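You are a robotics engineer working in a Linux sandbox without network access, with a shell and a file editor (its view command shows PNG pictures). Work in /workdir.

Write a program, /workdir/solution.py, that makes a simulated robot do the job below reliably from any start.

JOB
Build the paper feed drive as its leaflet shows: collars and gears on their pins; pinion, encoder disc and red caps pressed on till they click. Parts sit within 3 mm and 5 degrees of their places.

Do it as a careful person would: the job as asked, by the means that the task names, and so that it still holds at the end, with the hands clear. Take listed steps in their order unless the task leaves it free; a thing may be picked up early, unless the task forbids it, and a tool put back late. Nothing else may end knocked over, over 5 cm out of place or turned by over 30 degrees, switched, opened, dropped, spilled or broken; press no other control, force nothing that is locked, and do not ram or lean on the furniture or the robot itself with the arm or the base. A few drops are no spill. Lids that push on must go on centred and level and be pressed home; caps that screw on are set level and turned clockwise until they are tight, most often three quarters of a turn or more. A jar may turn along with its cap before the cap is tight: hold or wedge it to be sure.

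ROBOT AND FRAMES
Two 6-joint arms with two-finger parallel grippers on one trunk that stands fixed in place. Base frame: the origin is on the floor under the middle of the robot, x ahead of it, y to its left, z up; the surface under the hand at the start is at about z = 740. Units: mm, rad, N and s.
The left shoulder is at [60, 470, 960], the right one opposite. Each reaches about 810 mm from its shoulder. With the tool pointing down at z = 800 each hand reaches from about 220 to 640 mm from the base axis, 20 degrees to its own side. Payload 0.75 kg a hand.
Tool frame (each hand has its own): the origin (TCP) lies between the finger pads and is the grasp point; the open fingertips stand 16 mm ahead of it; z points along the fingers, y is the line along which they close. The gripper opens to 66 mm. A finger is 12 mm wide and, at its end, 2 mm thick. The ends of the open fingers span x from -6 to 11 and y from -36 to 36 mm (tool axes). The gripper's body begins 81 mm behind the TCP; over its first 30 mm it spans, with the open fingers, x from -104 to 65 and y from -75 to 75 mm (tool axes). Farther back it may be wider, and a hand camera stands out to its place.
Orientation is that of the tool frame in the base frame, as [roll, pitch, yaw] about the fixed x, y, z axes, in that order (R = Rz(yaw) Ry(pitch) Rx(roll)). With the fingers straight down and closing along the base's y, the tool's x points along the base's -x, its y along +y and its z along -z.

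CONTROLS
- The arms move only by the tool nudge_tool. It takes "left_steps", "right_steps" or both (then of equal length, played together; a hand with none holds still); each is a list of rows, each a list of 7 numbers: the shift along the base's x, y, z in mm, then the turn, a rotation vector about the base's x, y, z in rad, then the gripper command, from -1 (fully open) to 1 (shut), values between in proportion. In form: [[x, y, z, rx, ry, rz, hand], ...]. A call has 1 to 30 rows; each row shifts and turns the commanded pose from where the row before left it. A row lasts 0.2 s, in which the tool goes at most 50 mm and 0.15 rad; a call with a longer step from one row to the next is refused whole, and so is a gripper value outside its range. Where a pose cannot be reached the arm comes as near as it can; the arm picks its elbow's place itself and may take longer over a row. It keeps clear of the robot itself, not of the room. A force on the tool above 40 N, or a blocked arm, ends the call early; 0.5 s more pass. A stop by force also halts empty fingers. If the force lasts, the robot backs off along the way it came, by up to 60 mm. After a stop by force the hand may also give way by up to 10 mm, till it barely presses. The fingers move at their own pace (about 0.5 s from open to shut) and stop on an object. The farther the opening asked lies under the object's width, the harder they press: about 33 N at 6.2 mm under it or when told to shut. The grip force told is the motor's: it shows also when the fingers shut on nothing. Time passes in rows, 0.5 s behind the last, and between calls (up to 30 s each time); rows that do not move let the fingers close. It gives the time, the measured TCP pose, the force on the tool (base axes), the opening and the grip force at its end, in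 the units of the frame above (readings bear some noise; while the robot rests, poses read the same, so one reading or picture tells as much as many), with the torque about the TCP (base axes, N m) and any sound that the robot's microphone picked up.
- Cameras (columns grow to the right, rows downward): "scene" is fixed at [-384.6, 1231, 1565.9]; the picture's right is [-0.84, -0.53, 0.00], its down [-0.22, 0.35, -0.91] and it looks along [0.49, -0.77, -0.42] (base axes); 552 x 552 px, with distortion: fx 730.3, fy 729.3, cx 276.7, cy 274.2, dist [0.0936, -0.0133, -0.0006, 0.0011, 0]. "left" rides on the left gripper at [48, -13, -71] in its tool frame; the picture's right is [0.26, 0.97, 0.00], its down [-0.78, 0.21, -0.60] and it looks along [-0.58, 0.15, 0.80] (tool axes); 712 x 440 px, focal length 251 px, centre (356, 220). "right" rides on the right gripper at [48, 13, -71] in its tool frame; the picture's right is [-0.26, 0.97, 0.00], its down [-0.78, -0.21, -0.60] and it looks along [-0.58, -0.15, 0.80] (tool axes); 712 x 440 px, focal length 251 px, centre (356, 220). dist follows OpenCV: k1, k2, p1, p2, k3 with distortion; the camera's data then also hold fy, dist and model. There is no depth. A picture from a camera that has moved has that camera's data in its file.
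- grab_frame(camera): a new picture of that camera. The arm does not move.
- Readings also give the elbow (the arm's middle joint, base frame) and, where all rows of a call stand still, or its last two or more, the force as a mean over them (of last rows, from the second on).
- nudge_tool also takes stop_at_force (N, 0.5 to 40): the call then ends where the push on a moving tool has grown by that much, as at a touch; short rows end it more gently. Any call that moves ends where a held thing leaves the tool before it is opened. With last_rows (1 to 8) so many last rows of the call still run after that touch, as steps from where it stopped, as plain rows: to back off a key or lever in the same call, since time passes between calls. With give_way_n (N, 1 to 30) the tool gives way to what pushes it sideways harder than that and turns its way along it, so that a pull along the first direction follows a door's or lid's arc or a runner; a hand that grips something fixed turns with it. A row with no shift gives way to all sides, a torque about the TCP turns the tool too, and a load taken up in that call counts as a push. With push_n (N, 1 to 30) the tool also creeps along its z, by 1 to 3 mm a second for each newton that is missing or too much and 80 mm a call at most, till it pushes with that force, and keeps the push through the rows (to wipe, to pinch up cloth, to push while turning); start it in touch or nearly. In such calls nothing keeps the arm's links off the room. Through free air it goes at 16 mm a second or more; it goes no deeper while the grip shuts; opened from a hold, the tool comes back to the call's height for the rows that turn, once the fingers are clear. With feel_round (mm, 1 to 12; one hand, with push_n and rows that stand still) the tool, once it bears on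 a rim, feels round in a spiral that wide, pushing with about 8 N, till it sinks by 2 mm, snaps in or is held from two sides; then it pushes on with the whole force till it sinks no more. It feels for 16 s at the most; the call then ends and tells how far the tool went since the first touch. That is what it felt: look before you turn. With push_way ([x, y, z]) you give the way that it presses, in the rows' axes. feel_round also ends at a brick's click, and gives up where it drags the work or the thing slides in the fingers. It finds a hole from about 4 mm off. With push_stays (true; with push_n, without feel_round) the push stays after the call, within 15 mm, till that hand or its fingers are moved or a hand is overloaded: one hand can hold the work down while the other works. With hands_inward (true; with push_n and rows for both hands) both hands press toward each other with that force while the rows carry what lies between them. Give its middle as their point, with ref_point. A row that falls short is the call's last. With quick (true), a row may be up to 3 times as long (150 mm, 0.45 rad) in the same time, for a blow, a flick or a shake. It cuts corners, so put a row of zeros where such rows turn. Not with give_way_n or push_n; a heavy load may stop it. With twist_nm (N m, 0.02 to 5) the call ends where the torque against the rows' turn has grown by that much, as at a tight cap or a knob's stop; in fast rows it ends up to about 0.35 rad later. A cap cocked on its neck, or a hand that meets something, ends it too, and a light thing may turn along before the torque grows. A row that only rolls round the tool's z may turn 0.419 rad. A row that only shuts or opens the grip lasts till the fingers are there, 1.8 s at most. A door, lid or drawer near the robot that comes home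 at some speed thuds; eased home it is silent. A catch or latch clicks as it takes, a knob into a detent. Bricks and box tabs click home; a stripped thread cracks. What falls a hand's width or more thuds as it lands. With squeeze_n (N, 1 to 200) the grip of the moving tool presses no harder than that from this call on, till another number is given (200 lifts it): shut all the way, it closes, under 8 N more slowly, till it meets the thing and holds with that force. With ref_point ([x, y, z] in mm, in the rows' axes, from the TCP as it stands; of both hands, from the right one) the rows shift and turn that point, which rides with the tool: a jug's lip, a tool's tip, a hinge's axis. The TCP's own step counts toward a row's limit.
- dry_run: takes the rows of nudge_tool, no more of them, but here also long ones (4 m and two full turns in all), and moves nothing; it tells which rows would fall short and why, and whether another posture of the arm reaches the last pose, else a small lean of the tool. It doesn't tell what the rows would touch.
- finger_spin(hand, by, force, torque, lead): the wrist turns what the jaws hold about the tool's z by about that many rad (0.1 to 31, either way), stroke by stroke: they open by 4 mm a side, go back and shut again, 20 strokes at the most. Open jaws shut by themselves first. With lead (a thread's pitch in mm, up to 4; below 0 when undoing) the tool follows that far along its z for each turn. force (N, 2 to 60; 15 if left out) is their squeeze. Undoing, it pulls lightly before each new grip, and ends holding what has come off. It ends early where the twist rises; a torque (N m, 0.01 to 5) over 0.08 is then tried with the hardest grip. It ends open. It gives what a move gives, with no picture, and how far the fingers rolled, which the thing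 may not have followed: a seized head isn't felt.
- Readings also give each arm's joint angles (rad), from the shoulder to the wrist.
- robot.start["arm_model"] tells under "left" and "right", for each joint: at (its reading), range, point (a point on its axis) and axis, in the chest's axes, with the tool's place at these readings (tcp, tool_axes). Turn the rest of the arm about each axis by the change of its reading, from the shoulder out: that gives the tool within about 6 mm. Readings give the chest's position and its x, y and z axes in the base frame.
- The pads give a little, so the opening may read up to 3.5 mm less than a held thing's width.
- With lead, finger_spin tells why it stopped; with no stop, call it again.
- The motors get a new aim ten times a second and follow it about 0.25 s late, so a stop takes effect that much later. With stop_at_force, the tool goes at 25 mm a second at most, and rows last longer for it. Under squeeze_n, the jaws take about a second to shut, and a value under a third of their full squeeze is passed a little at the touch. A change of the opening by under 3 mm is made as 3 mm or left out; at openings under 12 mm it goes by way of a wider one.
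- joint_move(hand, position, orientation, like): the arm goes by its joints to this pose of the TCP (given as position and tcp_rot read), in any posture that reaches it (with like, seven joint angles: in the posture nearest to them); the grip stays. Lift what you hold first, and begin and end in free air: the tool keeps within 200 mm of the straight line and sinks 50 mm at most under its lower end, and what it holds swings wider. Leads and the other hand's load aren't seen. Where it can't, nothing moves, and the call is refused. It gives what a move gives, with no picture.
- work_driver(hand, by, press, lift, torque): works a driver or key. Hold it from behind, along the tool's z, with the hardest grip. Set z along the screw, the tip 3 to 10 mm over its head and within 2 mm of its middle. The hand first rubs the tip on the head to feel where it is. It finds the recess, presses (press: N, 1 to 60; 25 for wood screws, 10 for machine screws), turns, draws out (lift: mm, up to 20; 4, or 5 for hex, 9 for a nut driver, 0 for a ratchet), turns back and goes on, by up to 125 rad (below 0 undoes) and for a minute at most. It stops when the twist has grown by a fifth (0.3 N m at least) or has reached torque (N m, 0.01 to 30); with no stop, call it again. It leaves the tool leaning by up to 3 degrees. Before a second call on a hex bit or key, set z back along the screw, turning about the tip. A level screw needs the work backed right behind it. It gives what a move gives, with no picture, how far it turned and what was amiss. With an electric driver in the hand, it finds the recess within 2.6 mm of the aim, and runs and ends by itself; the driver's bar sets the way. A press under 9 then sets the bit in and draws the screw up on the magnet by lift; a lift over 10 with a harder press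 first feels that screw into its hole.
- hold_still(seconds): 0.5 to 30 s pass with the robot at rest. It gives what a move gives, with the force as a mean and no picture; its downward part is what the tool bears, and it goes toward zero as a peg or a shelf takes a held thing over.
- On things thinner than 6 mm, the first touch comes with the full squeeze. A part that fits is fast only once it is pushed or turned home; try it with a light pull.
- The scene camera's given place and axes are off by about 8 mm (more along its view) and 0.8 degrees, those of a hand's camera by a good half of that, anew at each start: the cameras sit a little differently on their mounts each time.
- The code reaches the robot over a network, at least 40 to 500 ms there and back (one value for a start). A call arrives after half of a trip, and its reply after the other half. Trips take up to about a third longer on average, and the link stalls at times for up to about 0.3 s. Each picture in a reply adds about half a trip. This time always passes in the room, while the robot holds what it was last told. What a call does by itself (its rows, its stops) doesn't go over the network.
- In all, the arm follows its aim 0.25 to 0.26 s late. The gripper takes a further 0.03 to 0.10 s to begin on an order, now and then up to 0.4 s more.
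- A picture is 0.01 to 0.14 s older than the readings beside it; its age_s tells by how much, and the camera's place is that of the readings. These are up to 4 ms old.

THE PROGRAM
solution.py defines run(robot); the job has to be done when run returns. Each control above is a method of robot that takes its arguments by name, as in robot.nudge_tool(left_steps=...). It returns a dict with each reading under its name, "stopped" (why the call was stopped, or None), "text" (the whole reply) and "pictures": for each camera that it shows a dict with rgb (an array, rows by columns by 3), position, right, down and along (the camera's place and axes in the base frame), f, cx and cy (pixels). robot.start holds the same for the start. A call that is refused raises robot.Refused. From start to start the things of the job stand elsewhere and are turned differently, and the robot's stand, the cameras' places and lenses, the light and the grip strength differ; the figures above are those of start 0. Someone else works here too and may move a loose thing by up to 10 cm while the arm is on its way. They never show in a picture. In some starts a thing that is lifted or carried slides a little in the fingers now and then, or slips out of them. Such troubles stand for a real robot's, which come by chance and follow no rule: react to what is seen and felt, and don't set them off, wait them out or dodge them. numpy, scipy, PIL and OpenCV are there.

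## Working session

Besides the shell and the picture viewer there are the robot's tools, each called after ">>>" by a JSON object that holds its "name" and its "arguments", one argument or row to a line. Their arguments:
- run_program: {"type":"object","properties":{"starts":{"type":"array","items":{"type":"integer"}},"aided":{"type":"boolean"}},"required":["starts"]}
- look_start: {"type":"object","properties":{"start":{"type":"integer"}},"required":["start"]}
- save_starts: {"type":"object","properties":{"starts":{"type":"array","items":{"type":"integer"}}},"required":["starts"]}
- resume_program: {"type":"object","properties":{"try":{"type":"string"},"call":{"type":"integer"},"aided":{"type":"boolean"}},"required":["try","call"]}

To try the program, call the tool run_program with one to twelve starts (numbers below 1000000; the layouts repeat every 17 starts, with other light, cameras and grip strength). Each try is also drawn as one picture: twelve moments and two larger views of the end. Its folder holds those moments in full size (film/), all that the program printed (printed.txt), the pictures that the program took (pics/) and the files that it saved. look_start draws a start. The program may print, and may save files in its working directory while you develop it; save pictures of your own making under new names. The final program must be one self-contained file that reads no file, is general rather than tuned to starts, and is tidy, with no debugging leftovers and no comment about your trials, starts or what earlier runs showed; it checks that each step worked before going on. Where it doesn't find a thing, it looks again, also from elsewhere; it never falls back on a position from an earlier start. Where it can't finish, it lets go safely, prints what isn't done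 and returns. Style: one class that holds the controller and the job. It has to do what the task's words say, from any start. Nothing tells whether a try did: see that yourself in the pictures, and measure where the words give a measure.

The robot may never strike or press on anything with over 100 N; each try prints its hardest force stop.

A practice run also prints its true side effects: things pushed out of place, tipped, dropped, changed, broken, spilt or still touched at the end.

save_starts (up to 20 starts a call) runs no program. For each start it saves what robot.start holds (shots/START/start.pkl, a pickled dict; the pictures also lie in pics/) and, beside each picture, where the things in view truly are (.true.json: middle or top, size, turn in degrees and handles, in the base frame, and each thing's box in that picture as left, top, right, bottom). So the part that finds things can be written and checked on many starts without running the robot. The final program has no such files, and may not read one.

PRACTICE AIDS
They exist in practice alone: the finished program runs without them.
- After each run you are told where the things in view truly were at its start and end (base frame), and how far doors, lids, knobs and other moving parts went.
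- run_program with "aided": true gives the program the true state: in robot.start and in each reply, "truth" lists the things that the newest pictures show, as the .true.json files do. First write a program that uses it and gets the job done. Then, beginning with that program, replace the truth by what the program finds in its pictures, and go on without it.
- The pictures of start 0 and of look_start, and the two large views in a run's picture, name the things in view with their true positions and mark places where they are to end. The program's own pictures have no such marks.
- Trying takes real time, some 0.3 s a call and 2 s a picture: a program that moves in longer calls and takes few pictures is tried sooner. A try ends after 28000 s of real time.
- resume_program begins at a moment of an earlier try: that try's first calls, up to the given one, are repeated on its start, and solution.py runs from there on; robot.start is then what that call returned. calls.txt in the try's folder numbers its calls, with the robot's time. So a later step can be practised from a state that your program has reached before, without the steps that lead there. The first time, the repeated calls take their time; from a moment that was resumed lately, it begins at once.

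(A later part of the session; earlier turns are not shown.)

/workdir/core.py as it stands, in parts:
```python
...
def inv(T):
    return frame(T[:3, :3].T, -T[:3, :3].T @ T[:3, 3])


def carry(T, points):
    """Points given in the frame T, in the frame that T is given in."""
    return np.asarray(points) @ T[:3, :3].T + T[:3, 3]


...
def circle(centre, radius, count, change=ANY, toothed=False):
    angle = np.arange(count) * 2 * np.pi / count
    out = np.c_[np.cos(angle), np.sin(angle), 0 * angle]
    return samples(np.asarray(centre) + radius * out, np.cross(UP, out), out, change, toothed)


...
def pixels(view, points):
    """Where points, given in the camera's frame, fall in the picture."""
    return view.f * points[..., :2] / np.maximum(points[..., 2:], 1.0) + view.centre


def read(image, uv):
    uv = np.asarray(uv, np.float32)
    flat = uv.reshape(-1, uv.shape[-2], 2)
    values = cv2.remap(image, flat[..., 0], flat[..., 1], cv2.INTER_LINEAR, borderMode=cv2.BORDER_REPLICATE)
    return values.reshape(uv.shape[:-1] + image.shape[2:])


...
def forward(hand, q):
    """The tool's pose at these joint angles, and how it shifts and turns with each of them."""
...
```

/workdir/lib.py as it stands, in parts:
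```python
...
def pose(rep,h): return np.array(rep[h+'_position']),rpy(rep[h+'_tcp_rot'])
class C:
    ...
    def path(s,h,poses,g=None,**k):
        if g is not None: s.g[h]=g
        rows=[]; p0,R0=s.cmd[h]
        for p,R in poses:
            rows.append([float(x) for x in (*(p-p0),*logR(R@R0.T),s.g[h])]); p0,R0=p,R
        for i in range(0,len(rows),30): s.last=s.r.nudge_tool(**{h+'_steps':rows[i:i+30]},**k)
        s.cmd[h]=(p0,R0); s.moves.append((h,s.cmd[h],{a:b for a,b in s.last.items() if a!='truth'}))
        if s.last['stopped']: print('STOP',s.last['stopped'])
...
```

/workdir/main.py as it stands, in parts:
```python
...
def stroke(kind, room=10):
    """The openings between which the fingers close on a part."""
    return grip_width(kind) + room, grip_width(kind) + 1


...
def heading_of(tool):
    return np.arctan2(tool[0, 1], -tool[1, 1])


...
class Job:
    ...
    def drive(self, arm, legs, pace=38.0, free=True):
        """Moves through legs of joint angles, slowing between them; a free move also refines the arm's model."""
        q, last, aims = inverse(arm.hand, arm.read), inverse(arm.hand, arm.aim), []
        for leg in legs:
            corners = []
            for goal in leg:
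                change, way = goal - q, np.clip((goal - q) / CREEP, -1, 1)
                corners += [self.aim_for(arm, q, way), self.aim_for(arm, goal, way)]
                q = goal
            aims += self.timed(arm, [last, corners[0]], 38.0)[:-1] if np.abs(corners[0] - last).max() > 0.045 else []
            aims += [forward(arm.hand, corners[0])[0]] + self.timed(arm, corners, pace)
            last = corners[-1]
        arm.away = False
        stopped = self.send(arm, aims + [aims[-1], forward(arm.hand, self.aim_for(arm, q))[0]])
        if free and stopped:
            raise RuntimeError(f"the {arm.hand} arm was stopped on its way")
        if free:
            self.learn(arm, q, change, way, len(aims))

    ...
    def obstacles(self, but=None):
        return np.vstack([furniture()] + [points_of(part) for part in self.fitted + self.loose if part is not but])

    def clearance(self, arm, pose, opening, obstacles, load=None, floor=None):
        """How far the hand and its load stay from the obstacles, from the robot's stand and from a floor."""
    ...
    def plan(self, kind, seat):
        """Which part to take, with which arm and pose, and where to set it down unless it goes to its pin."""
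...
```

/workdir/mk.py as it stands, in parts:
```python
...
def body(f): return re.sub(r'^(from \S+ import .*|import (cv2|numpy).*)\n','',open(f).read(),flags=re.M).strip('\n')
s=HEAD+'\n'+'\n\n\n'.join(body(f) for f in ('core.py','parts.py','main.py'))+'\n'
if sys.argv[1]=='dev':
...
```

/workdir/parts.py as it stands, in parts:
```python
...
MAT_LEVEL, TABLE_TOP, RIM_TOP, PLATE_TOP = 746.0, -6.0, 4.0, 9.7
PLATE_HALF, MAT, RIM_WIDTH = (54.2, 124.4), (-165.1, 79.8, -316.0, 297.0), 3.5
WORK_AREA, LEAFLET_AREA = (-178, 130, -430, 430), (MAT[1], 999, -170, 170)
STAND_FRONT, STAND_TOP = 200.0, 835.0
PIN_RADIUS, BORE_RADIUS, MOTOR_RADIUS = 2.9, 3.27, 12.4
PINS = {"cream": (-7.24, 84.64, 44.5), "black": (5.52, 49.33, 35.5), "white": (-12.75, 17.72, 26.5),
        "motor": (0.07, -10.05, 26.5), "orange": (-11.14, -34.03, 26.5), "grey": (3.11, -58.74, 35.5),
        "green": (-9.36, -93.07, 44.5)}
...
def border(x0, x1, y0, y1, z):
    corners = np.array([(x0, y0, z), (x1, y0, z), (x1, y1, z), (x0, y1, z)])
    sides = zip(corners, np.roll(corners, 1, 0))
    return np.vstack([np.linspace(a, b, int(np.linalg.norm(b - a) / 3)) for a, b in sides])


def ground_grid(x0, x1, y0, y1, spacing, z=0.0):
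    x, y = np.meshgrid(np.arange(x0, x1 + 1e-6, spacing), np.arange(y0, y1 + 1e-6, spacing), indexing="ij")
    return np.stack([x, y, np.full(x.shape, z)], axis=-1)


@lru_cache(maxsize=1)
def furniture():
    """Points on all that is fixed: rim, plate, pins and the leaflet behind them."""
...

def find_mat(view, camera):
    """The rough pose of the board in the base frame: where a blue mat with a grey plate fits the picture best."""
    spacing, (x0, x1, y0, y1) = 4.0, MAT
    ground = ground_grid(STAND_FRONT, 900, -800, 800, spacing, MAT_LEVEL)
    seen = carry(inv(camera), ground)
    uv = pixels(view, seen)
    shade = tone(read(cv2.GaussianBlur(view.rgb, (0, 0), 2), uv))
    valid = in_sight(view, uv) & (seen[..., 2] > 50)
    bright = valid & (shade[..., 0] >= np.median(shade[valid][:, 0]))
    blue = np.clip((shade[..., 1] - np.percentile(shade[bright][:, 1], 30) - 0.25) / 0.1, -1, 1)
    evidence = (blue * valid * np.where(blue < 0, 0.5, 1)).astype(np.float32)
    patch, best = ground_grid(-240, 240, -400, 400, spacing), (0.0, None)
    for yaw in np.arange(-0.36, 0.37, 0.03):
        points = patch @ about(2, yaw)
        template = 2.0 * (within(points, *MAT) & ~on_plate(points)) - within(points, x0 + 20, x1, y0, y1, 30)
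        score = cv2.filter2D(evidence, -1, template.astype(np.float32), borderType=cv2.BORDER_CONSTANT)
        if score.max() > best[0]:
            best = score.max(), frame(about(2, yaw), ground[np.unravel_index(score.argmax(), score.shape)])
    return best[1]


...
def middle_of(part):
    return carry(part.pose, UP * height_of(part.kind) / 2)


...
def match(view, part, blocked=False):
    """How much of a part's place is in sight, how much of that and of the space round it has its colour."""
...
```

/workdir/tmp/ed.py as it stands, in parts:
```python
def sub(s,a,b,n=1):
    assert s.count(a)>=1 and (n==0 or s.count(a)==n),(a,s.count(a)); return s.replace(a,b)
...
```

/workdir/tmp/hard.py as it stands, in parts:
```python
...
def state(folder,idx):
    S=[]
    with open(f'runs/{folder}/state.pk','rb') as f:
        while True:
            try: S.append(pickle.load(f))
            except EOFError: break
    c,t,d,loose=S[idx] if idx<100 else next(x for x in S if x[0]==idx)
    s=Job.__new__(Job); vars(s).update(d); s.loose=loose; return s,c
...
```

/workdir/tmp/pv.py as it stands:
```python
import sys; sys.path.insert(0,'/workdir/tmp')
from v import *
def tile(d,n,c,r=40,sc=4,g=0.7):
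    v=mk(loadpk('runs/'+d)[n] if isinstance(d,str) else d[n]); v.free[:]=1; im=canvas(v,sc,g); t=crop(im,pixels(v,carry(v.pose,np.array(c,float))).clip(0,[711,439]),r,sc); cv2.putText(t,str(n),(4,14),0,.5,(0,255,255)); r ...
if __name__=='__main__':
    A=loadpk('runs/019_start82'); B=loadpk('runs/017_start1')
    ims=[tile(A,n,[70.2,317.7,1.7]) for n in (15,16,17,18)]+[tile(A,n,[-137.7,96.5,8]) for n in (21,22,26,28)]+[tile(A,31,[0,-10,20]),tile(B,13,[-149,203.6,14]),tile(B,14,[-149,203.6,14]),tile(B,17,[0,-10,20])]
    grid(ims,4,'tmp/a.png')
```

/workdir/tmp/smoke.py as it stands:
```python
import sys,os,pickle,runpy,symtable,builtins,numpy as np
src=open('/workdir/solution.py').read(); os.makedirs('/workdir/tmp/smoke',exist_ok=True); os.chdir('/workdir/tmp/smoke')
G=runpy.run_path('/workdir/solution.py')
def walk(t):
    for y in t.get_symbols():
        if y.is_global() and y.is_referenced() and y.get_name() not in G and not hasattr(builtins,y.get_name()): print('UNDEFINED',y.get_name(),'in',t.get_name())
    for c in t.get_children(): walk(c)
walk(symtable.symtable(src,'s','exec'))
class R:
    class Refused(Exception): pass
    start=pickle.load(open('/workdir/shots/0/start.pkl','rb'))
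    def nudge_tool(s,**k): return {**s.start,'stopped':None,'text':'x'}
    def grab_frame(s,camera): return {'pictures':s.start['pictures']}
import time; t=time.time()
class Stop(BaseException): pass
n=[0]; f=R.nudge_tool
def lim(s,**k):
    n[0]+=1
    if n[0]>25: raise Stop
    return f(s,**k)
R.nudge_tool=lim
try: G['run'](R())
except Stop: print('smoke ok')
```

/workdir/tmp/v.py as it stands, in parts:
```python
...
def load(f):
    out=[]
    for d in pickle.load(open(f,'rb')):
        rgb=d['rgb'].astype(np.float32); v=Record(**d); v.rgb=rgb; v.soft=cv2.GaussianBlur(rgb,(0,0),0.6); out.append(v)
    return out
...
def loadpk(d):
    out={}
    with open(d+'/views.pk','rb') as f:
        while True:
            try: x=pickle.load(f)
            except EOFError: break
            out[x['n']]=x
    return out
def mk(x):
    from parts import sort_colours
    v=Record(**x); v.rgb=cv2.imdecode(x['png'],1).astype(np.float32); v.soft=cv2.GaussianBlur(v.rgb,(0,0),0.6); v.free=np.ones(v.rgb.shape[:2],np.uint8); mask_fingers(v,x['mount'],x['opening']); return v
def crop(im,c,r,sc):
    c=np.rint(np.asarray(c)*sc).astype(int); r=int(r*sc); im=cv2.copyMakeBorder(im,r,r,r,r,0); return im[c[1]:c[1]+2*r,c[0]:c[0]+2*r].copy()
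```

View /workdir/tmp/a.png

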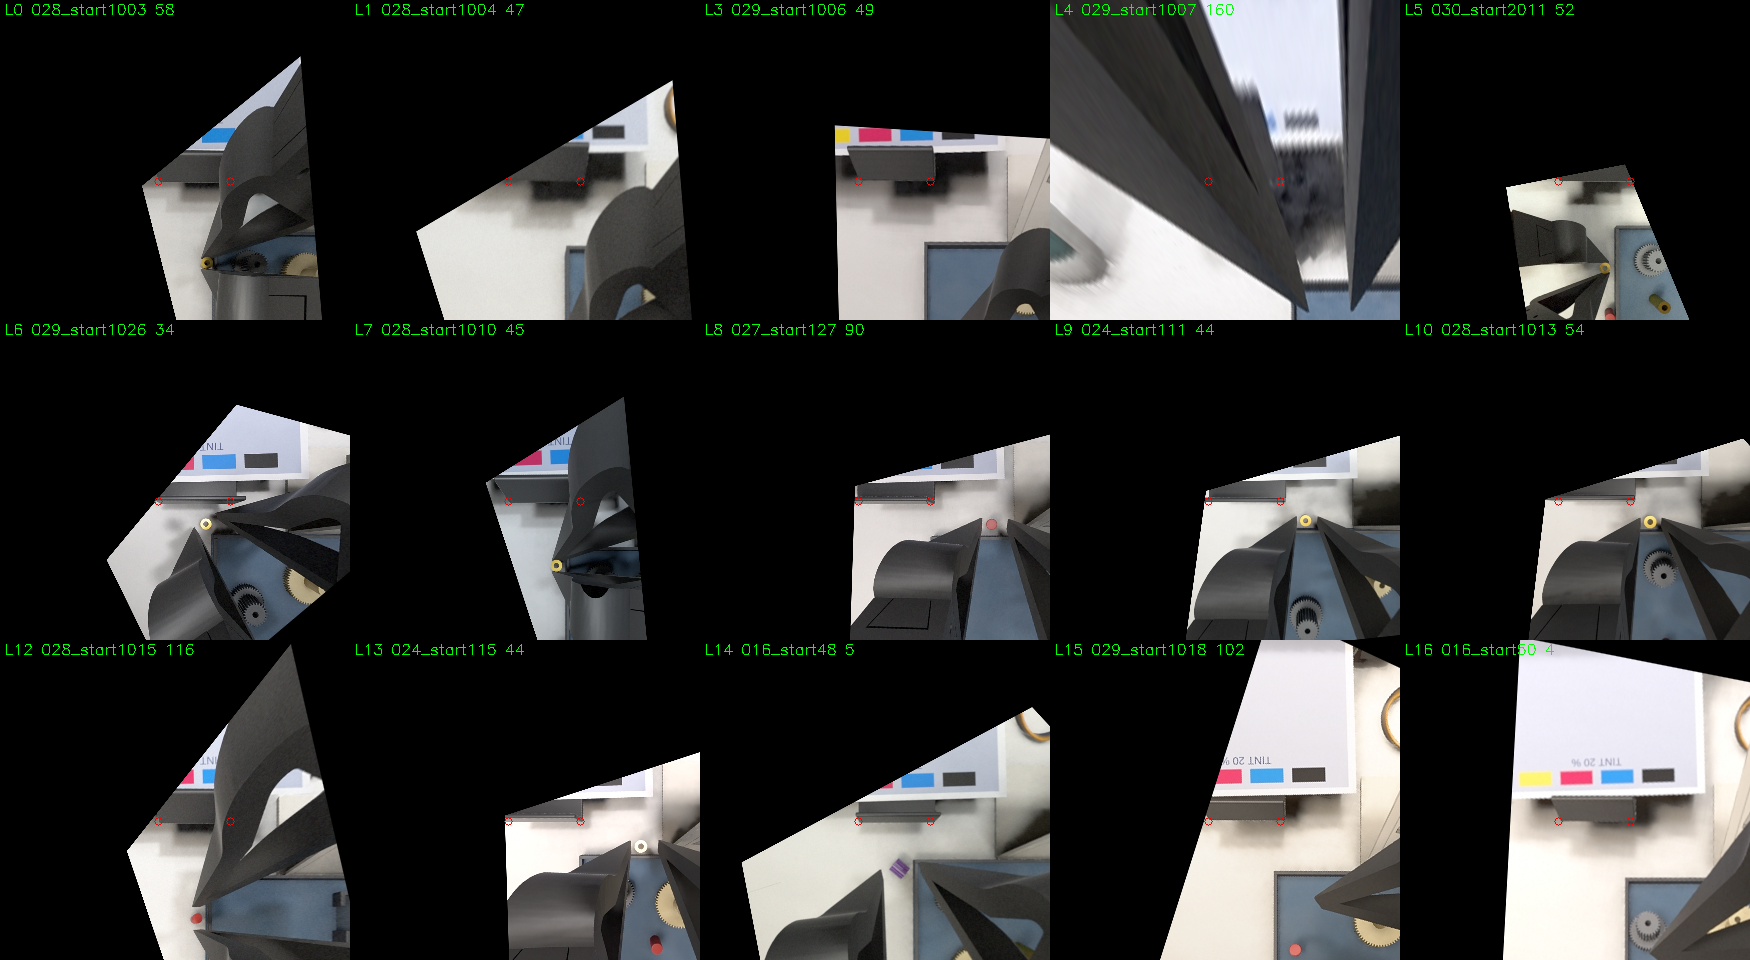

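```bash
cd /workdir && cat > tmp/t4.py <<'E'
import sys; sys.path.insert(0,'/workdir/tmp')
from pv import *
V=[mk(loadpk('runs/030_start2006')[53]),mk(loadpk('runs/030_start2006')[54]),mk(loadpk('runs/029_start1006')[49]),load('runs/016_start50/views.pkl')[4],mk(loadpk('runs/029_start1026')[34]),mk(loadpk('runs/029_start1018')[102])]
def seg(a,b,n=30): return np.linspace(a,b,n)
exec(open('tmp/traymodel.py').read())
ims=[]
for v in V:
    im=cv2.resize((255*(v.rgb/255)**0.6).astype(np.uint8)[...,::-1].copy(),None,fx=2,fy=2,interpolation=cv2.INTER_CUBIC)
    for a,b,col in LINES:
        C=carry(v.pose,seg(a,b)); C=C[C[:,2]>20]
        cv2.polylines(im,[np.rint((pixels(v,C)*2+.5)*8).astype(np.int32)],False,col,1,cv2.LINE_AA,3)
    c=pixels(v,carry(v.pose,[125,325,30.]))
    ims.append(crop(im,c.clip([140,110],[570,330]),140,2)[60:500])
    print(inv(v.pose)[:3,3])
cv2.imwrite('tmp/a.png',np.vstack([np.hstack(ims[:3]),np.hstack(ims[3:])]))
E
cat > tmp/traymodel.py <<'E'
R,G,B=(0,0,255),(0,200,0),(255,0,0)
LINES=[([119,285,26],[119,365,26],R),([119,285,42],[119,365,42],G),([119,285,26],[119,285,42],G),([119,365,26],[119,365,42],G),
([132,414,40.6],[137,225,40.6],B),([132,414,40.6],[300,418,40.6],B),([137,225,40.6],[300,229,40.6],B)]
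E
python3 tmp/t4.py
```

```text
[ 24.69 316.16 140.12]
[111.15 342.5  139.68]
[-86.59 275.48 153.37]
[-107.82  263.47  210.51]
[101.19 332.81 111.88]
[-28.85 274.52 181.37]
```

View /workdir/tmp/a.png

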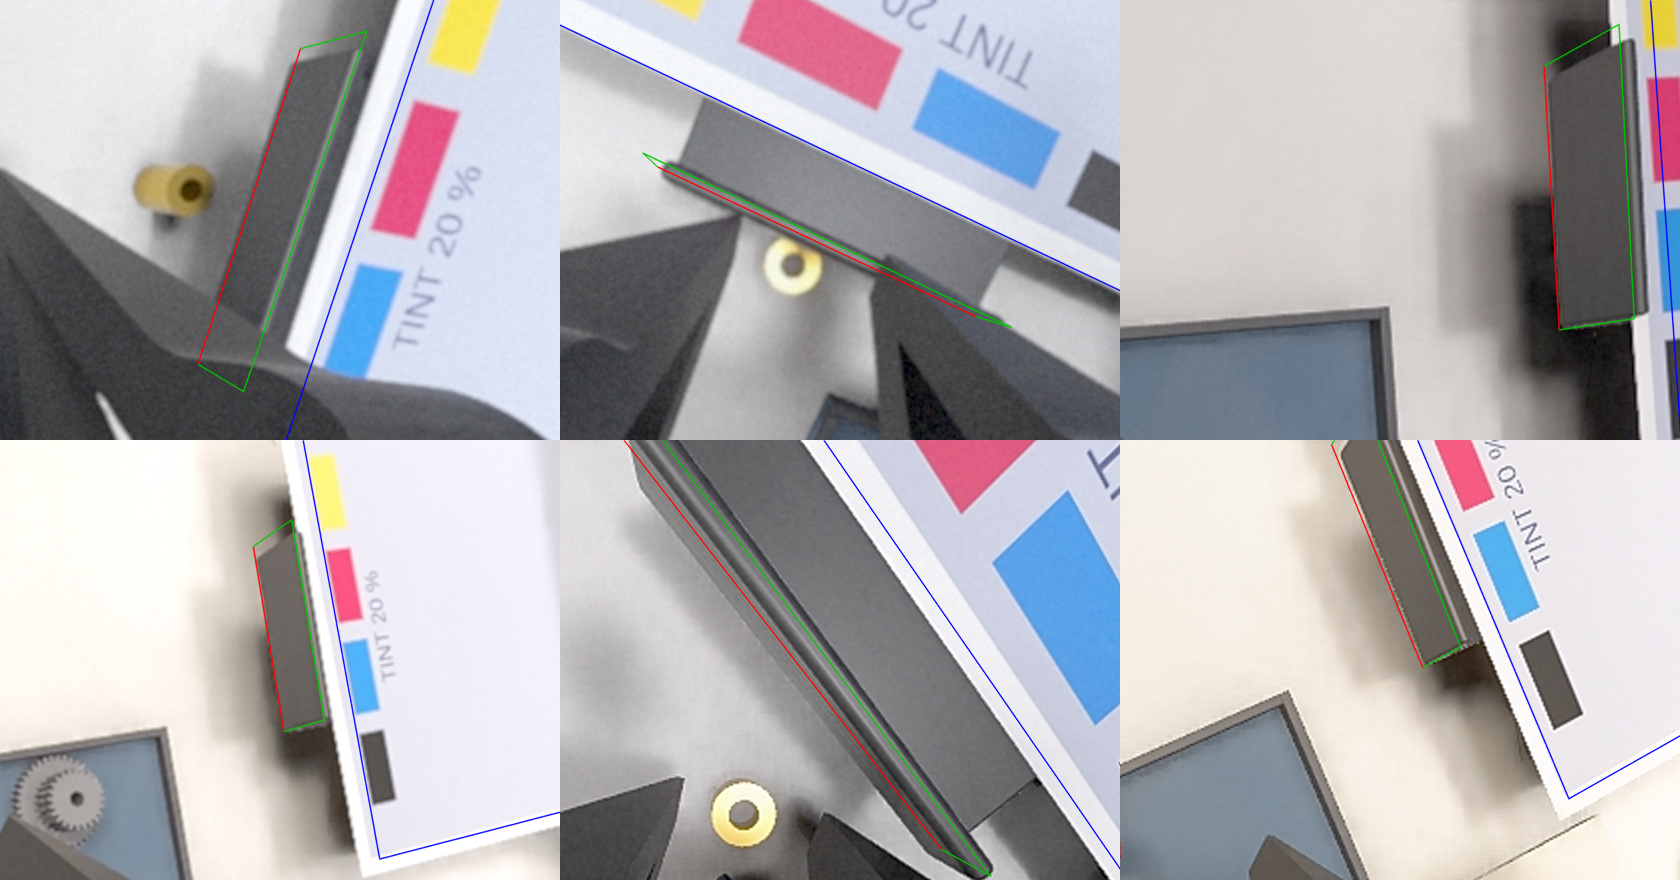

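```bash
cd /workdir && grep -h -B2 "BIGMISS" runs/028_*/out.txt runs/030_*/out.txt runs/027_*/out.txt | grep -v "^--" | grep -B1 BIGMISS | grep -v "^--" | cut -c1-130 | awk '/BIGMISS/{n++} {print}' | head -150; grep -c "miss" runs/030_*/out.txt | head -3; cat tmp/hard.py tmp/ed.py
```

```text
  thread black
      BIGMISS l 60 [ 0.63 -1.11  5.89] [-3.41 -5.63 -0.86]
   look#54 l 28 0.66 [-0.27  0.71 -0.71] [ 0.16  0.1  -0.06]
      BIGMISS l 5 [-13.29  -0.98 -24.55] [13.67 51.16 -4.57]
      BIGMISS l 5 [-13.49  -0.88 -24.44] [16.08 51.78 -7.16]
      BIGMISS l 5 [-13.67  -0.59 -23.93] [ 19.83  53.82 -10.82]
      BIGMISS l 5 [-13.57  -0.59 -23.93] [ 21.59  53.3  -13.9 ]
PLAN t=475 black gear [ 5.52 49.33 18.7 ] left 0.15 [-118.66 -288.22    9.  ] lean 0.47 [ 1.2   1.11  0.78 -0.1   0.85 -2.8 ] None
      BIGMISS l 12 [-2.31  1.36 -6.77] [ 4.65  6.32 -3.61]
   look#116 r 22 0.81 [0.25 0.17 0.31] [ 0.01 -0.06  0.01]
      BIGMISS r 4 [-2.11 -1.62 -5.78] [-5.42  6.1  -5.12]
      miss r 17 [ 0.06 -0.95  0.98] [ 1.67 -3.09  1.22]
      BIGMISS l 16 [ 4.13 -0.76  4.67] [ -5.62 -10.55  -6.68]
runs/030_start2006/out.txt:208
runs/030_start2008/out.txt:199
runs/030_start2009/out.txt:190
import sys; sys.path.insert(0,'/workdir/tmp')
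from v import *
from main import *
def state(folder,idx):
    S=[]
    with open(f'runs/{folder}/state.pk','rb') as f:
        while True:
            try: S.append(pickle.load(f))
            except EOFError: break
    c,t,d,loose=S[idx] if idx<100 else next(x for x in S if x[0]==idx)
    s=Job.__new__(Job); vars(s).update(d); s.loose=loose; return s,c
if __name__=='__main__':
    s,c=state('024_start116',1); print(c); part=[p for p in s.loose if p.kind=='motor pinion'][0]; print(middle_of(part),part.pose[:3,2]); arm=s.arms[0]; print(arm.state)
    ob=s.obstacles(part); axis=part.pose[:3,2]; kind=part.kind
    for lean in (.6,.45,.3,.15,0,-.15):
      for pitch in (-QUARTER,QUARTER):
        for dh in (-.3,0,.3):
            h=np.arctan2(axis[1],axis[0])+np.pi*(pitch<0)+dh
            pose=frame(about(2,h),ground_of(part))@inv(footing(kind,hold_of(kind,lean,pitch),pitch)); q=s.joints(arm,pose)
            if abs(h%(2*np.pi)-np.pi)>2 or strain(q)<3: print(lean,round(pitch,1),dh,'h',round((h+np.pi)%(2*np.pi)-np.pi,2),'strain %.2f'%strain(q),q.round(2),'clear',[round(s.clearance(arm,pose,o,ob),1) for o in (15,20,25)])
def sub(s,a,b,n=1):
    assert s.count(a)>=1 and (n==0 or s.count(a)==n),(a,s.count(a)); return s.replace(a,b)
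def redef(s,name,new,nxt=None):
    import re
    a=s.index(f'    def {name}('); m=re.search(r'\n\n    (def |# ---)',s[a:]); b=a+m.start()+1 if m else len(s)
    return s[:a]+new.strip('\n')+'\n'+s[b:]
```

```bash
cd /workdir && cp core.py old/core8.py && cp parts.py old/parts8.py && cp main.py old/main8.py && cat > tmp/e1.py <<'E'
import sys; sys.path.insert(0,'/workdir/tmp')
from ed import *
s=open('parts.py').read()
s=sub(s,'WORK_AREA, LEAFLET_AREA = (-178, 130, -430, 430), (MAT[1], 999, -170, 170)\n',
 'WORK_AREA, LEAFLET_AREA = (-178, 130, -430, 470), (MAT[1], 999, -170, 170)\n'
 'PRINTER_TRAY = ((117, 281, 367, 48), (130, 220, 420, 42))  # its lip and the sheet on it: front, sides and top\n')
a=s.index('@lru_cache(maxsize=1)\ndef furniture'); b=s.index('def find_mat')
s=s[:a]+'''def wall(x, y0, y1, top, spacing, slope=0.0):
    """Points on a face that rises from the table and leans away from the robot."""
    points = ground_grid(TABLE_TOP, top, y0, y1, spacing)[..., ::-1].reshape(-1, 3)
    points[:, 0] = x + slope * points[:, 2]
    return points


@lru_cache(maxsize=1)
def furniture():
    """Points on all that is fixed: rim, plate, pins, and behind them the leaflet and the printer's tray."""
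    (hx, hy), (x0, x1, y0, y1), w = PLATE_HALF, MAT, RIM_WIDTH
    things = [border(*MAT, RIM_TOP), border(x0 - w, x1 + w, y0 - w, y1 + w, RIM_TOP),
              border(-hx - 6, hx + 6, -hy - 6, hy + 6, PLATE_TOP), wall(x1 + 8, -165, 165, 235, 15, 0.2)]
    things += [circle([x, y, PLATE_TOP + z], PIN_RADIUS, 8)[:, :3]
               for x, y, height in PINS.values() for z in np.arange(height + 1, 0, -7)]
    for front, y0, y1, top in PRINTER_TRAY:
        things += [wall(front, y0, y1, top, 6), ground_grid(front, 260, y0, y1, 14, top).reshape(-1, 3)]
    return np.vstack(things)


'''+s[b:]
open('parts.py','w').write(s)
s=open('main.py').read()
s=sub(s,'''        if free and stopped:
''','''        if free and (stopped or np.linalg.norm((forward(arm.hand, q)[0] - arm.read)[:3, 3]) > 15):
''')
open('main.py','w').write(s)
E
python3 tmp/e1.py && cat > tmp/t5.py <<'E'
import sys; sys.path.insert(0,'/workdir/tmp')
from hard import *
import re,glob,time
from multiprocessing import Pool
np.set_printoptions(precision=1,suppress=True)
jobs=[]
for d in sorted(glob.glob('runs/028_*')+glob.glob('runs/030_*')+glob.glob('runs/027_*')):
    call=None
    for l in open(d+'/out.txt'):
        if l.startswith('ADVANCE'): call=int(l.split()[-1])
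        m=re.match(r'PLAN t=\d+ ([a-z ]+) \[(.*?)\] (\w+) ([\d.]+) \[(.*?)\] lean ([\d.]+)',l)
        if m:
            p=np.array(m[5].split(),float)
            if p[0]>20 and p[1]>200 and call>99: jobs.append((d[5:],call,m[1],np.array(m[2].split(),float),m[3],m[4],p,m[6]))
def f(j):
    d,call,kind,seat,hand,cost,p,lean=j
    s,c=state(d,call); s.fallen=set()
    try:
        P=s.plan(kind,seat); r=f'{P.arm.hand} {P.cost:.2f} {middle_of(P.part)} lean {np.arccos(-P.pose[2,2]):.2f} head {heading_of(P.pose):.2f} spot {P.spot} gap {s.clearance(P.arm,P.pose,stroke(kind),s.obstacles(P.part)):.1f}'
    except RuntimeError as e: r=str(e)
    return f'{d} {call} {kind} {p} {hand} {cost} {lean} -> {r}'
with Pool(8) as pool:
    for r in pool.map(f,jobs): print(r)
E
python3 tmp/t5.py
```

```text
027_start115 181 tall collar [ 92.2 227.    3. ] left 0.99 0.47 -> left 0.99 [ 92.1 227.    3. ] lean 0.47 head 0.02 spot None gap 0.9
027_start115 201 grey gear [ 36.3 255.1   9. ] left 0.05 0.47 -> left 0.05 [ 36.3 255.1   9. ] lean 0.47 head 0.41 spot None gap 18.2
027_start118 223 grey gear [ 22.2 273.9   9. ] left 0.09 0.47 -> left 0.09 [ 22.2 273.9   9. ] lean 0.47 head 0.69 spot None gap 7.3
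027_start120 187 grey gear [ 37.1 255.8   9. ] left 0.35 0.56 -> left 0.35 [ 37.1 255.8   9. ] lean 0.56 head 0.36 spot None gap 14.8
027_start124 103 short collar [ 27.7 315.3  -1.5] left 0.91 0.18 -> left 0.91 [ 27.7 315.3  -1.5] lean 0.18 head 1.51 spot [-81.1  40.    0. ] gap 4.2
027_start124 224 grey gear [ 37.2 255.3   9. ] left 0.29 0.63 -> left 0.29 [ 37.2 255.3   9. ] lean 0.63 head 0.24 spot None gap 14.4
027_start127 217 grey gear [ 36.8 255.8   9. ] left 0.31 0.56 -> left 0.31 [ 36.8 255.8   9. ] lean 0.56 head 0.36 spot None gap 14.5
027_start127 363 retaining cap [ 95.9 228.   -0. ] left 0.75 0.47 -> left 0.75 [ 95.9 228.   -0. ] lean 0.47 head -0.04 spot None gap 1.1
027_start130 248 grey gear [ 37.9 256.    9. ] left 0.94 0.47 -> left 0.94 [ 37.9 256.    9. ] lean 0.47 head 0.06 spot [-105.1    0.     0. ] gap 18.3
027_start140 269 grey gear [ 28.8 268.1   9. ] left 0.94 0.47 -> left 0.94 [ 28.8 268.1   9. ] lean 0.47 head 0.07 spot [-105.1    8.     0. ] gap 9.2
028_start1003 216 tall collar [ 38.9 310.    3. ] left 0.76 0.33 -> left 0.76 [ 38.9 310.    3. ] lean 0.33 head 1.54 spot None gap 2.1
028_start1003 238 grey gear [ 36.  254.3   9. ] left 0.73 0.47 -> left 0.73 [ 36.  254.3   9. ] lean 0.47 head 0.15 spot [-113.1    0.     0. ] gap 17.8
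028_start1004 198 grey gear [ 36.  253.4   9. ] left 0.34 0.56 -> left 0.34 [ 36.  253.4   9. ] lean 0.56 head 0.36 spot None gap 14.3
028_start1008 143 short collar [ 25.9 313.3  -1.5] left 1.27 0.56 -> left 1.27 [ 25.9 313.3  -1.5] lean 0.56 head -1.48 spot None gap 6.6
028_start1008 216 grey gear [ 36.4 254.    9. ] left 0.29 0.63 -> left 0.29 [ 36.4 254.    9. ] lean 0.63 head 0.24 spot None gap 15.6
028_start1009 133 short collar [ 94.8 308.2  -1.5] left 0.48 0.33 -> left 0.49 [ 94.8 308.2  -1.5] lean 0.33 head 0.47 spot None gap 4.6
028_start1010 164 tall collar [ 52.4 313.1   3. ] left 0.27 0.47 -> left 0.27 [ 52.4 313.1   3. ] lean 0.47 head 1.58 spot None gap 3.5
028_start1010 206 grey gear [ 35.9 254.    9. ] left 0.05 0.47 -> left 0.05 [ 35.9 254.    9. ] lean 0.47 head 0.53 spot None gap 15.9
028_start1012 154 short collar [ 94.4 263.7  -1.5] left 0.99 0.33 -> left 0.99 [ 94.4 263.7  -1.5] lean 0.33 head 0.00 spot None gap 1.1
028_start1013 186 tall collar [ 94.  270.5   3. ] left 0.27 0.33 -> left 0.27 [ 94.  270.5   3. ] lean 0.33 head 0.00 spot None gap 3.3
028_start1013 208 grey gear [ 36.8 256.1   9. ] left 0.08 0.47 -> left 0.08 [ 36.8 256.1   9. ] lean 0.47 head 0.33 spot None gap 21.6
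028_start1014 249 grey gear [ 37.2 255.6   9. ] left 0.94 0.47 -> left 0.94 [ 37.2 255.6   9. ] lean 0.47 head 0.06 spot [-121.1    0.     0. ] gap 18.8
028_start1015 223 grey gear [ 37.8 255.4   9. ] left 0.43 0.47 -> left 0.43 [ 37.8 255.4   9. ] lean 0.47 head 0.22 spot None gap 17.7
028_start1015 448 retaining cap [ 24.1 314.1  -0. ] left 0.64 0.18 -> left 0.64 [ 24.1 314.1  -0. ] lean 0.18 head 1.62 spot None gap 4.1
028_start1016 183 tall collar [ 92.1 226.9   3. ] left 0.87 0.47 -> left 0.87 [ 92.1 226.9   3. ] lean 0.47 head 0.02 spot None gap 0.8
028_start1016 204 grey gear [ 37.6 255.6   9. ] left 0.05 0.47 -> left 0.05 [ 37.6 255.6   9. ] lean 0.47 head 0.42 spot None gap 16.2
028_start1017 280 grey gear [ 37.4 255.6   9. ] left 0.48 0.56 -> left 0.48 [ 37.3 255.6   9. ] lean 0.56 head 0.35 spot None gap 22.3
028_start1019 199 grey gear [ 20.4 273.5   9. ] left 0.09 0.47 -> left 0.09 [ 20.4 273.5   9. ] lean 0.47 head 0.68 spot None gap 7.7
030_start2006 200 tall collar [ 37.5 313.    3. ] left 0.45 0.47 -> left 0.45 [ 37.5 313.    3. ] lean 0.47 head 1.55 spot None gap 3.3
030_start2006 205 tall collar [112.3 328.6   3. ] left 0.01 0.47 -> left 0.86 [112.3 328.6   3. ] lean 0.47 head 0.06 spot [-57.1 184.    0. ] gap 0.9
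030_start2006 215 tall collar [112.4 328.7   3. ] left 0.01 0.47 -> left 0.89 [112.4 328.7   3. ] lean 0.47 head 0.06 spot [-57.1 184.    0. ] gap 0.8
030_start2006 237 grey gear [ 34.2 257.2   9. ] left 0.74 0.47 -> left 0.74 [ 34.2 257.2   9. ] lean 0.47 head 0.15 spot [-113.1    0.     0. ] gap 19.2
030_start2010 226 grey gear [ 27.3 270.5   9. ] left 0.94 0.47 -> left 0.94 [ 27.3 270.5   9. ] lean 0.47 head 0.08 spot [-105.1    8.     0. ] gap 7.2
030_start2011 162 short collar [ 26.4 312.8  -1.5] left 1.27 0.56 -> left 1.27 [ 26.4 312.8  -1.5] lean 0.56 head -1.48 spot None gap 6.1
030_start2011 236 grey gear [ 36.5 253.2   9. ] left 0.29 0.63 -> left 0.29 [ 36.6 253.2   9. ] lean 0.63 head 0.23 spot None gap 13.5
030_start2013 183 tall collar [ 57.1 312.4   3. ] left 0.32 0.33 -> left 0.32 [ 57.1 312.4   3. ] lean 0.33 head 1.58 spot None gap 4.1
030_start2013 205 grey gear [ 38.2 255.4   9. ] left 0.05 0.47 -> left 0.05 [ 38.2 255.4   9. ] lean 0.47 head 0.53 spot None gap 16.9
030_start2014 209 grey gear [ 39.2 255.9   9. ] left 0.31 0.56 -> left 0.31 [ 39.2 255.9   9. ] lean 0.56 head 0.36 spot None gap 15.3
030_start2014 346 retaining cap [ 97.3 227.6  -0. ] left 0.52 0.47 -> left 0.52 [ 97.3 227.6  -0. ] lean 0.47 head -0.04 spot None gap 2.0
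030_start2015 153 short collar [ 93.8 264.1  -1.5] left 1.13 0.33 -> left 1.13 [ 93.8 264.1  -1.5] lean 0.33 head -0.00 spot None gap 0.6
030_start2015 314 cream gear [ 26.7 243.2   9. ] left 0.17 0.47 -> left 0.17 [ 26.7 243.2   9. ] lean 0.47 head 0.20 spot None gap 36.9
030_start2017 264 grey gear [ 37.  255.8   9. ] left 0.95 0.47 -> left 0.95 [ 37.  255.8   9. ] lean 0.47 head 0.05 spot [-121.1    0.     0. ] gap 18.4
030_start2019 173 tall collar [ 92.2 226.8   3. ] left 0.84 0.47 -> left 0.84 [ 92.2 226.8   3. ] lean 0.47 head 0.02 spot None gap 0.9
030_start2019 194 grey gear [ 35.7 254.5   9. ] left 0.05 0.47 -> left 0.05 [ 35.7 254.5   9. ] lean 0.47 head 0.41 spot None gap 16.3
030_start2020 277 grey gear [ 37.3 255.6   9. ] left 0.48 0.56 -> left 0.48 [ 37.3 255.6   9. ] lean 0.56 head 0.35 spot None gap 22.3
030_start2021 202 grey gear [ 35.6 254.3   9. ] left 0.06 0.47 -> left 0.06 [ 35.6 254.3   9. ] lean 0.47 head 0.41 spot None gap 11.7
```

```bash
cd /workdir && cat tmp/x3.py; cat mk.py
```

```text
class X(Exp):
    RESUME=("024_start110",472)
    def push2(self, arm, pose, force, sway):
        q = self.joints(arm, raised(pose, (self.tool(arm) - pose)[2, 3]))
        tool, slope = forward(arm.hand, q)
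        outward = unit((tool[:3, 3] - shoulder(arm.hand)) * [1, 1, 0])
        way = np.clip(-force * slope[2] / 200, -1, 1)
        corners = [self.aim_for(arm, q, way) + (side * outward - force * UP) @ slope[:3] / STIFFNESS for side in sway]
        aims = self.timed(arm, [inverse(arm.hand, arm.aim)] + corners, 4)
        self.send(arm, aims + aims[-1:] * 2)
        self.say('      swayed',force,sway,(self.tool(arm)-pose)[:3,3],'F',arm.force,'M',arm.wrench[3:],self.clicked)
    def press(s,arm,pose,forces):
        if arm.load is not None: return super().press(arm,pose,(5,))
        s.say('   Q',inverse(arm.hand,arm.read),'lean',np.arccos(-pose[2,2]))
        s.push(arm,pose,2.5); s.look(arm)
        for f in (6,9,12,15,18,21,24,27,30):
            for sway in ((0,),(.25*f,0),(-.25*f,0)):
                if s.clicked or (s.tool(arm)-pose)[2,3]>8: break
                s.push2(arm,pose,f,sway)
        s.look(arm); s.ease(arm)
_run=run
def run(robot): _run(robot,X)
"""mk.py dev|final [extra.py]: concatenates the modules into solution.py"""
import sys,re
HEAD='''"""Builds the paper feed drive: finds plate and parts with the hand cameras and fits them in the leaflet's order."""
from collections import Counter
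from functools import lru_cache
from itertools import product
from types import SimpleNamespace as Record

import cv2
import numpy as np
from scipy.ndimage import gaussian_filter1d, maximum_filter1d
from scipy.spatial import ConvexHull, cKDTree
from scipy.spatial.transform import Rotation
'''
def body(f): return re.sub(r'^(from \S+ import .*|import (cv2|numpy).*)\n','',open(f).read(),flags=re.M).strip('\n')
s=HEAD+'\n'+'\n\n\n'.join(body(f) for f in ('core.py','parts.py','main.py'))+'\n'
if sys.argv[1]=='dev':
    e=open('exp.py').read().replace("import sys,os; sys.path.insert(0,'/workdir')\nfrom main import *\nimport main\n","import sys,builtins\n").replace("main.print=lambda *a:(s.say('TROUBLE',*a),print(","globals()['print']=lambda *a:(s.say('TROUBLE',*a),builtins.print(").replace("; print(","; builtins.print(")
    s+='\n\n'+e
    for f in sys.argv[2:]: s+='\n'+open(f).read()
else: s+='\n\ndef run(robot):\n    Job(robot).build()\n'
open('solution.py','w').write(s)
```

```bash
cd /workdir && cat > tmp/x5.py <<'E'
class X(Exp):
    RESUME=("030_start2006",205)
    def advance(s,failures):
        if len(s.fitted)>=7: raise SystemExit
        super().advance(failures)
_run=run
def run(robot):
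    try: _run(robot,X)
    except SystemExit: pass
E
python3 mk.py dev tmp/x5.py && python3 tmp/smoke.py 2>&1 | tail -5
```

```text
UNDEFINED lean in top
UNDEFINED pitch in top
CRASH the left arm was stopped on its way
END 0.0 6
```

>>> {"name": "resume_program", "arguments": {
  "try": "030_start2006",
  "call": 205
}}

```text
start 2006: the program ran to its end; ended at 525 s after 44 calls; force stops 0; side effects: output tray was changed; picture: runs/031_start2006/film.png
truly, at the start (base frame, mm): white gear middle [391.0, -246.0, 755.0], turned 90.0 degrees; black gear middle [466.0, -196.0, 755.0], turned 8.0 degrees; short collar middle [476.0, 147.0, 750.0], turned 32.0 degrees; cream gear middle [550.0, 160.0, 755.0], turned -90.0 degrees; tall collar middle [565.0, 290.0, 749.0], turned -122.0 degrees; orange gear middle [401.0, -157.0, 755.0], turned -95.0 degrees; grey gear middle [562.0, 235.0, 755.0], turned -90.0 degrees; short collar middle [407.0, 251.0, 750.0], turned -25.0 degrees; green gear middle [534.0, -292.0, 755.0], turned -18.0 degrees; tall collar middle [441.0, 178.0, 755.0], turned -19.0 degrees; motor pinion middle [511.0, 240.0, 755.0], turned 9.0 degrees; encoder disc middle [432.0, 100.0, 753.0], turned -83.0 degrees; retaining cap middle [542.0, -221.0, 752.0], turned 164.0 degrees; retaining cap middle [423.0, 216.0, 752.0], turned -16.0 degrees; retaining cap middle [467.0, 227.0, 752.0], turned -155.0 degrees; retaining cap middle [406.0, 164.0, 752.0], turned 38.0 degrees
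truly, at the end (base frame, mm): white gear middle [513.0, -2.0, 765.0], turned 138.0 degrees; black gear middle [466.0, -196.0, 755.0], turned 8.0 degrees; short collar middle [531.0, 29.0, 760.0], turned 34.0 degrees; cream gear middle [550.0, 160.0, 755.0], turned -90.0 degrees; tall collar middle [518.0, 64.0, 765.0], turned -141.0 degrees; orange gear middle [514.0, -54.0, 765.0], turned -72.0 degrees; grey gear middle [562.0, 235.0, 755.0], turned -90.0 degrees; short collar middle [529.0, -78.0, 760.0], turned -25.0 degrees; green gear middle [534.0, -292.0, 755.0], turned -18.0 degrees; tall collar middle [516.0, -113.0, 765.0], turned -66.0 degrees; motor pinion middle [525.0, -30.0, 765.0], turned -76.0 degrees; encoder disc middle [432.0, 100.0, 753.0], turned -83.0 degrees; retaining cap middle [542.0, -221.0, 752.0], turned 164.0 degrees; retaining cap middle [423.0, 216.0, 752.0], turned -16.0 degrees; retaining cap middle [467.0, 227.0, 752.0], turned -155.0 degrees; retaining cap middle [406.0, 164.0, 752.0], turned 38.0 degrees
t=454 the left arm was stopped on its way
```

```bash
cd /workdir && cat runs/031_start2006/out.txt | cut -c1-200 | head -50; cat > tmp/t1.py <<'E'
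import sys; sys.path.insert(0,'/workdir/tmp')
from pv import *
A=loadpk('runs/031_start2006')
ims=[]
for n in sorted(A)[:4]:
    v=mk(A[n]); im=(255*(v.rgb/255)**0.7).astype(np.uint8)[...,::-1].copy(); cv2.putText(im,str(n),(4,14),0,.5,(0,255,255)); ims.append(im)
    T=(inv(v.pose)@inv(v.mount)); print(n,inv(v.pose)[:3,3], T[:3,3], carry(T,[9.8,v.opening/2,13]),carry(T,[9.8,-v.opening/2,13]))
cv2.imwrite('tmp/a.png',np.vstack([np.hstack(ims[:2]),np.hstack(ims[2:])]))
E
python3 tmp/t1.py
```

```text
      miss l 18 [-1.08 -0.28  0.23] [ 2.09  1.23 -2.02]
ADVANCE call 206
PLAN t=444 tall collar [-7.24 84.64  9.7 ] left 1.01 [112.3  328.58   2.97] lean 0.47 [ 0.34  0.83  1.39 -0.36  0.5  -2.44] [-57.1 184.    0. ] 0.0 0.0
      miss l 17 [ 1.26 -2.4   0.62] [-1.6  -3.21 -3.44]
   look#54 l 31 0.69 [ 0.36  0.78 -0.49] [0.   0.02 0.13]
TROUBLE the left arm was stopped on its way
      moved [ 0.53 -0.11 -0.29] F [ 4.4 -2.4 -2.8] load 
      miss l 3 [0.12 0.47 0.67] [ 0.26 -0.18  4.2 ]
ADVANCE call 211
PLAN t=458 tall collar [-7.24 84.64  9.7 ] left 0.91 [112.44 328.95   2.96] lean 0.47 [ 0.34  0.82  1.39 -0.36  0.5  -2.44] [-57.1 184.    0. ] 0.0 0.0
      miss l 9 [ 1.24 -1.91  0.71] [-2.38 -5.62  1.53]
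   look#55 l 32 0.54 [0.22 0.05 0.08] [-0.01 -0.04  0.01]
      miss l 5 [-0.09 -0.74  0.52] [-2.03 -2.46  1.33]
   look#56 l 19 0.58 [ 0.03 -0.02  0.15] [ 0.   -0.01 -0.  ]
      miss l 3 [-0.63 -0.77 -1.49] [-2.93  3.94 -3.84]
      moved [-0.36  0.39 -1.02] F [ 0.9 -0.1 -2.5] load 
   look#57 l 10 0.16 [0. 0. 0.] [0. 0. 0.]
    held 12.9 0.88 [0.28 0.82 0.02] [-0. -0.] at [ 5.03 -0.06 13.93]
      miss l 22 [ 0.03 -1.23  1.05] [ 1.17 -0.12 -1.68]
   look#58 l 245 0.49 [-1.14 -0.48 -1.46] [-0.08  0.05 -0.29]
    held 12.9 0.98 [-0.01 -0.09  0.07] [-0.09  0.01] at [ 5.06  0.04 13.87]
      miss l 4 [ 0.36 -0.92  0.46] [-1.39 -1.32  2.56]
      moved [0.29 0.17 0.83] F [ 2.5 -2.1 -0.6] load [-56.77 184.15  -1.14]
      moved [ 0.43  0.44 -1.58] F [ 3.5 -4.6 -3. ] load 
      miss l 6 [-0.27  0.47  0.43] [1.16 0.95 2.74]
   look#59 l 446 0.57 [-0.26  0.32 -0.08] [0.02 0.01 0.02]
ADVANCE call 227
PLAN t=488 tall collar [-7.24 84.64  9.7 ] left 0.04 [-56.79 184.14   9.  ] lean 0.47 [ 0.8   0.65  1.72 -0.7   0.55 -1.68] None 0.0 
      miss l 5 [-0.25  0.97 -0.46] [-0.32  4.03 -0.22]
   look#60 l 361 0.52 [-0.08  0.04 -0.05] [-0.01 -0.01 -0.04]
      miss l 5 [ 2.48 -0.68  0.42] [-3.61 -8.98  2.99]
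   look#61 l 159 0.48 [ 0.1  -0.26  0.02] [-0.07 -0.04 -0.01]
      miss l 3 [-0.53 -0.95 -0.19] [ 1.24 -0.42  1.39]
      moved [1.05 0.77 0.41] F [ 2.7 -2.7 -1.2] load 
   look#62 l 71 0.43 [ 0.02 -0.1  -0.16] [-0.05  0.01  0.04]
    held 12.9 0.94 [-0.92  0.41  0.01] [-0.  0.] at [ 1.54 -0.24 12.59]
  thread cream
      miss l 17 [-0.81 -2.02  1.59] [-7.25  0.06 -7.48]
   look#63 l 769 0.64 [-1.14  0.02  1.98] [ 0.09  0.08 -0.11]
    held 12.9 0.91 [-0.01  0.   -0.08] [-0.01  0.02] at [ 1.49 -0.24 12.66]
      miss l 3 [ 0.18 -1.45  0.79] [-5.86 -0.15 -5.4 ]
      miss l 2 [-0.92  0.35  0.19] [2.59 0.93 1.79]
      miss l 2 [-0.33 -0.85  0.69] [0.87 1.36 0.85]
      miss l 2 [-0.42 -0.65 -0.71] [-3.42  2.39 -1.47]
      moved [ 0.61 -0.71 -0.11] F [ 4.8 -4.5 -2.3] load [-7.14 84.41 49.64]
      moved [ 0.32 -0.17 -0.94] F [-2.4  3.  -2. ] load [-6.93 84.47 40.69]
      moved [ 0.54 -0.11 -0.32] F [ 2.9 -3.2 -0.6] load [-6.63 84.49 24.4 ]
      moved [ 0.4  -0.98  0.76] F [-3.5  3.3 -0.3] load [-6.8  83.62 11.47]
  threaded [ 0.81  0.86  1.25 -0.39  0.64 -2.31]
      moved [ 1.46 -1.12  0.7 ] F [ 3.8 -5.5 -2.7] load 
54 [109.7  344.85 138.39] [100.34 331.11  52.1 ] [115.61 320.87  44.88] [114.2  343.22  44.92]
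55 [109.94 343.9  138.86] [100.35 330.24  52.58] [115.55 319.9   45.33] [114.29 342.26  45.38]
56 [110.67 343.16 113.13] [101.32 329.51  26.83] [116.54 319.17  19.62] [115.27 341.53  19.67]
57 [110.37 343.1   97.42] [101.69 329.28  11.07] [116.72 323.76   3.98] [115.92 336.64   3.99]
```

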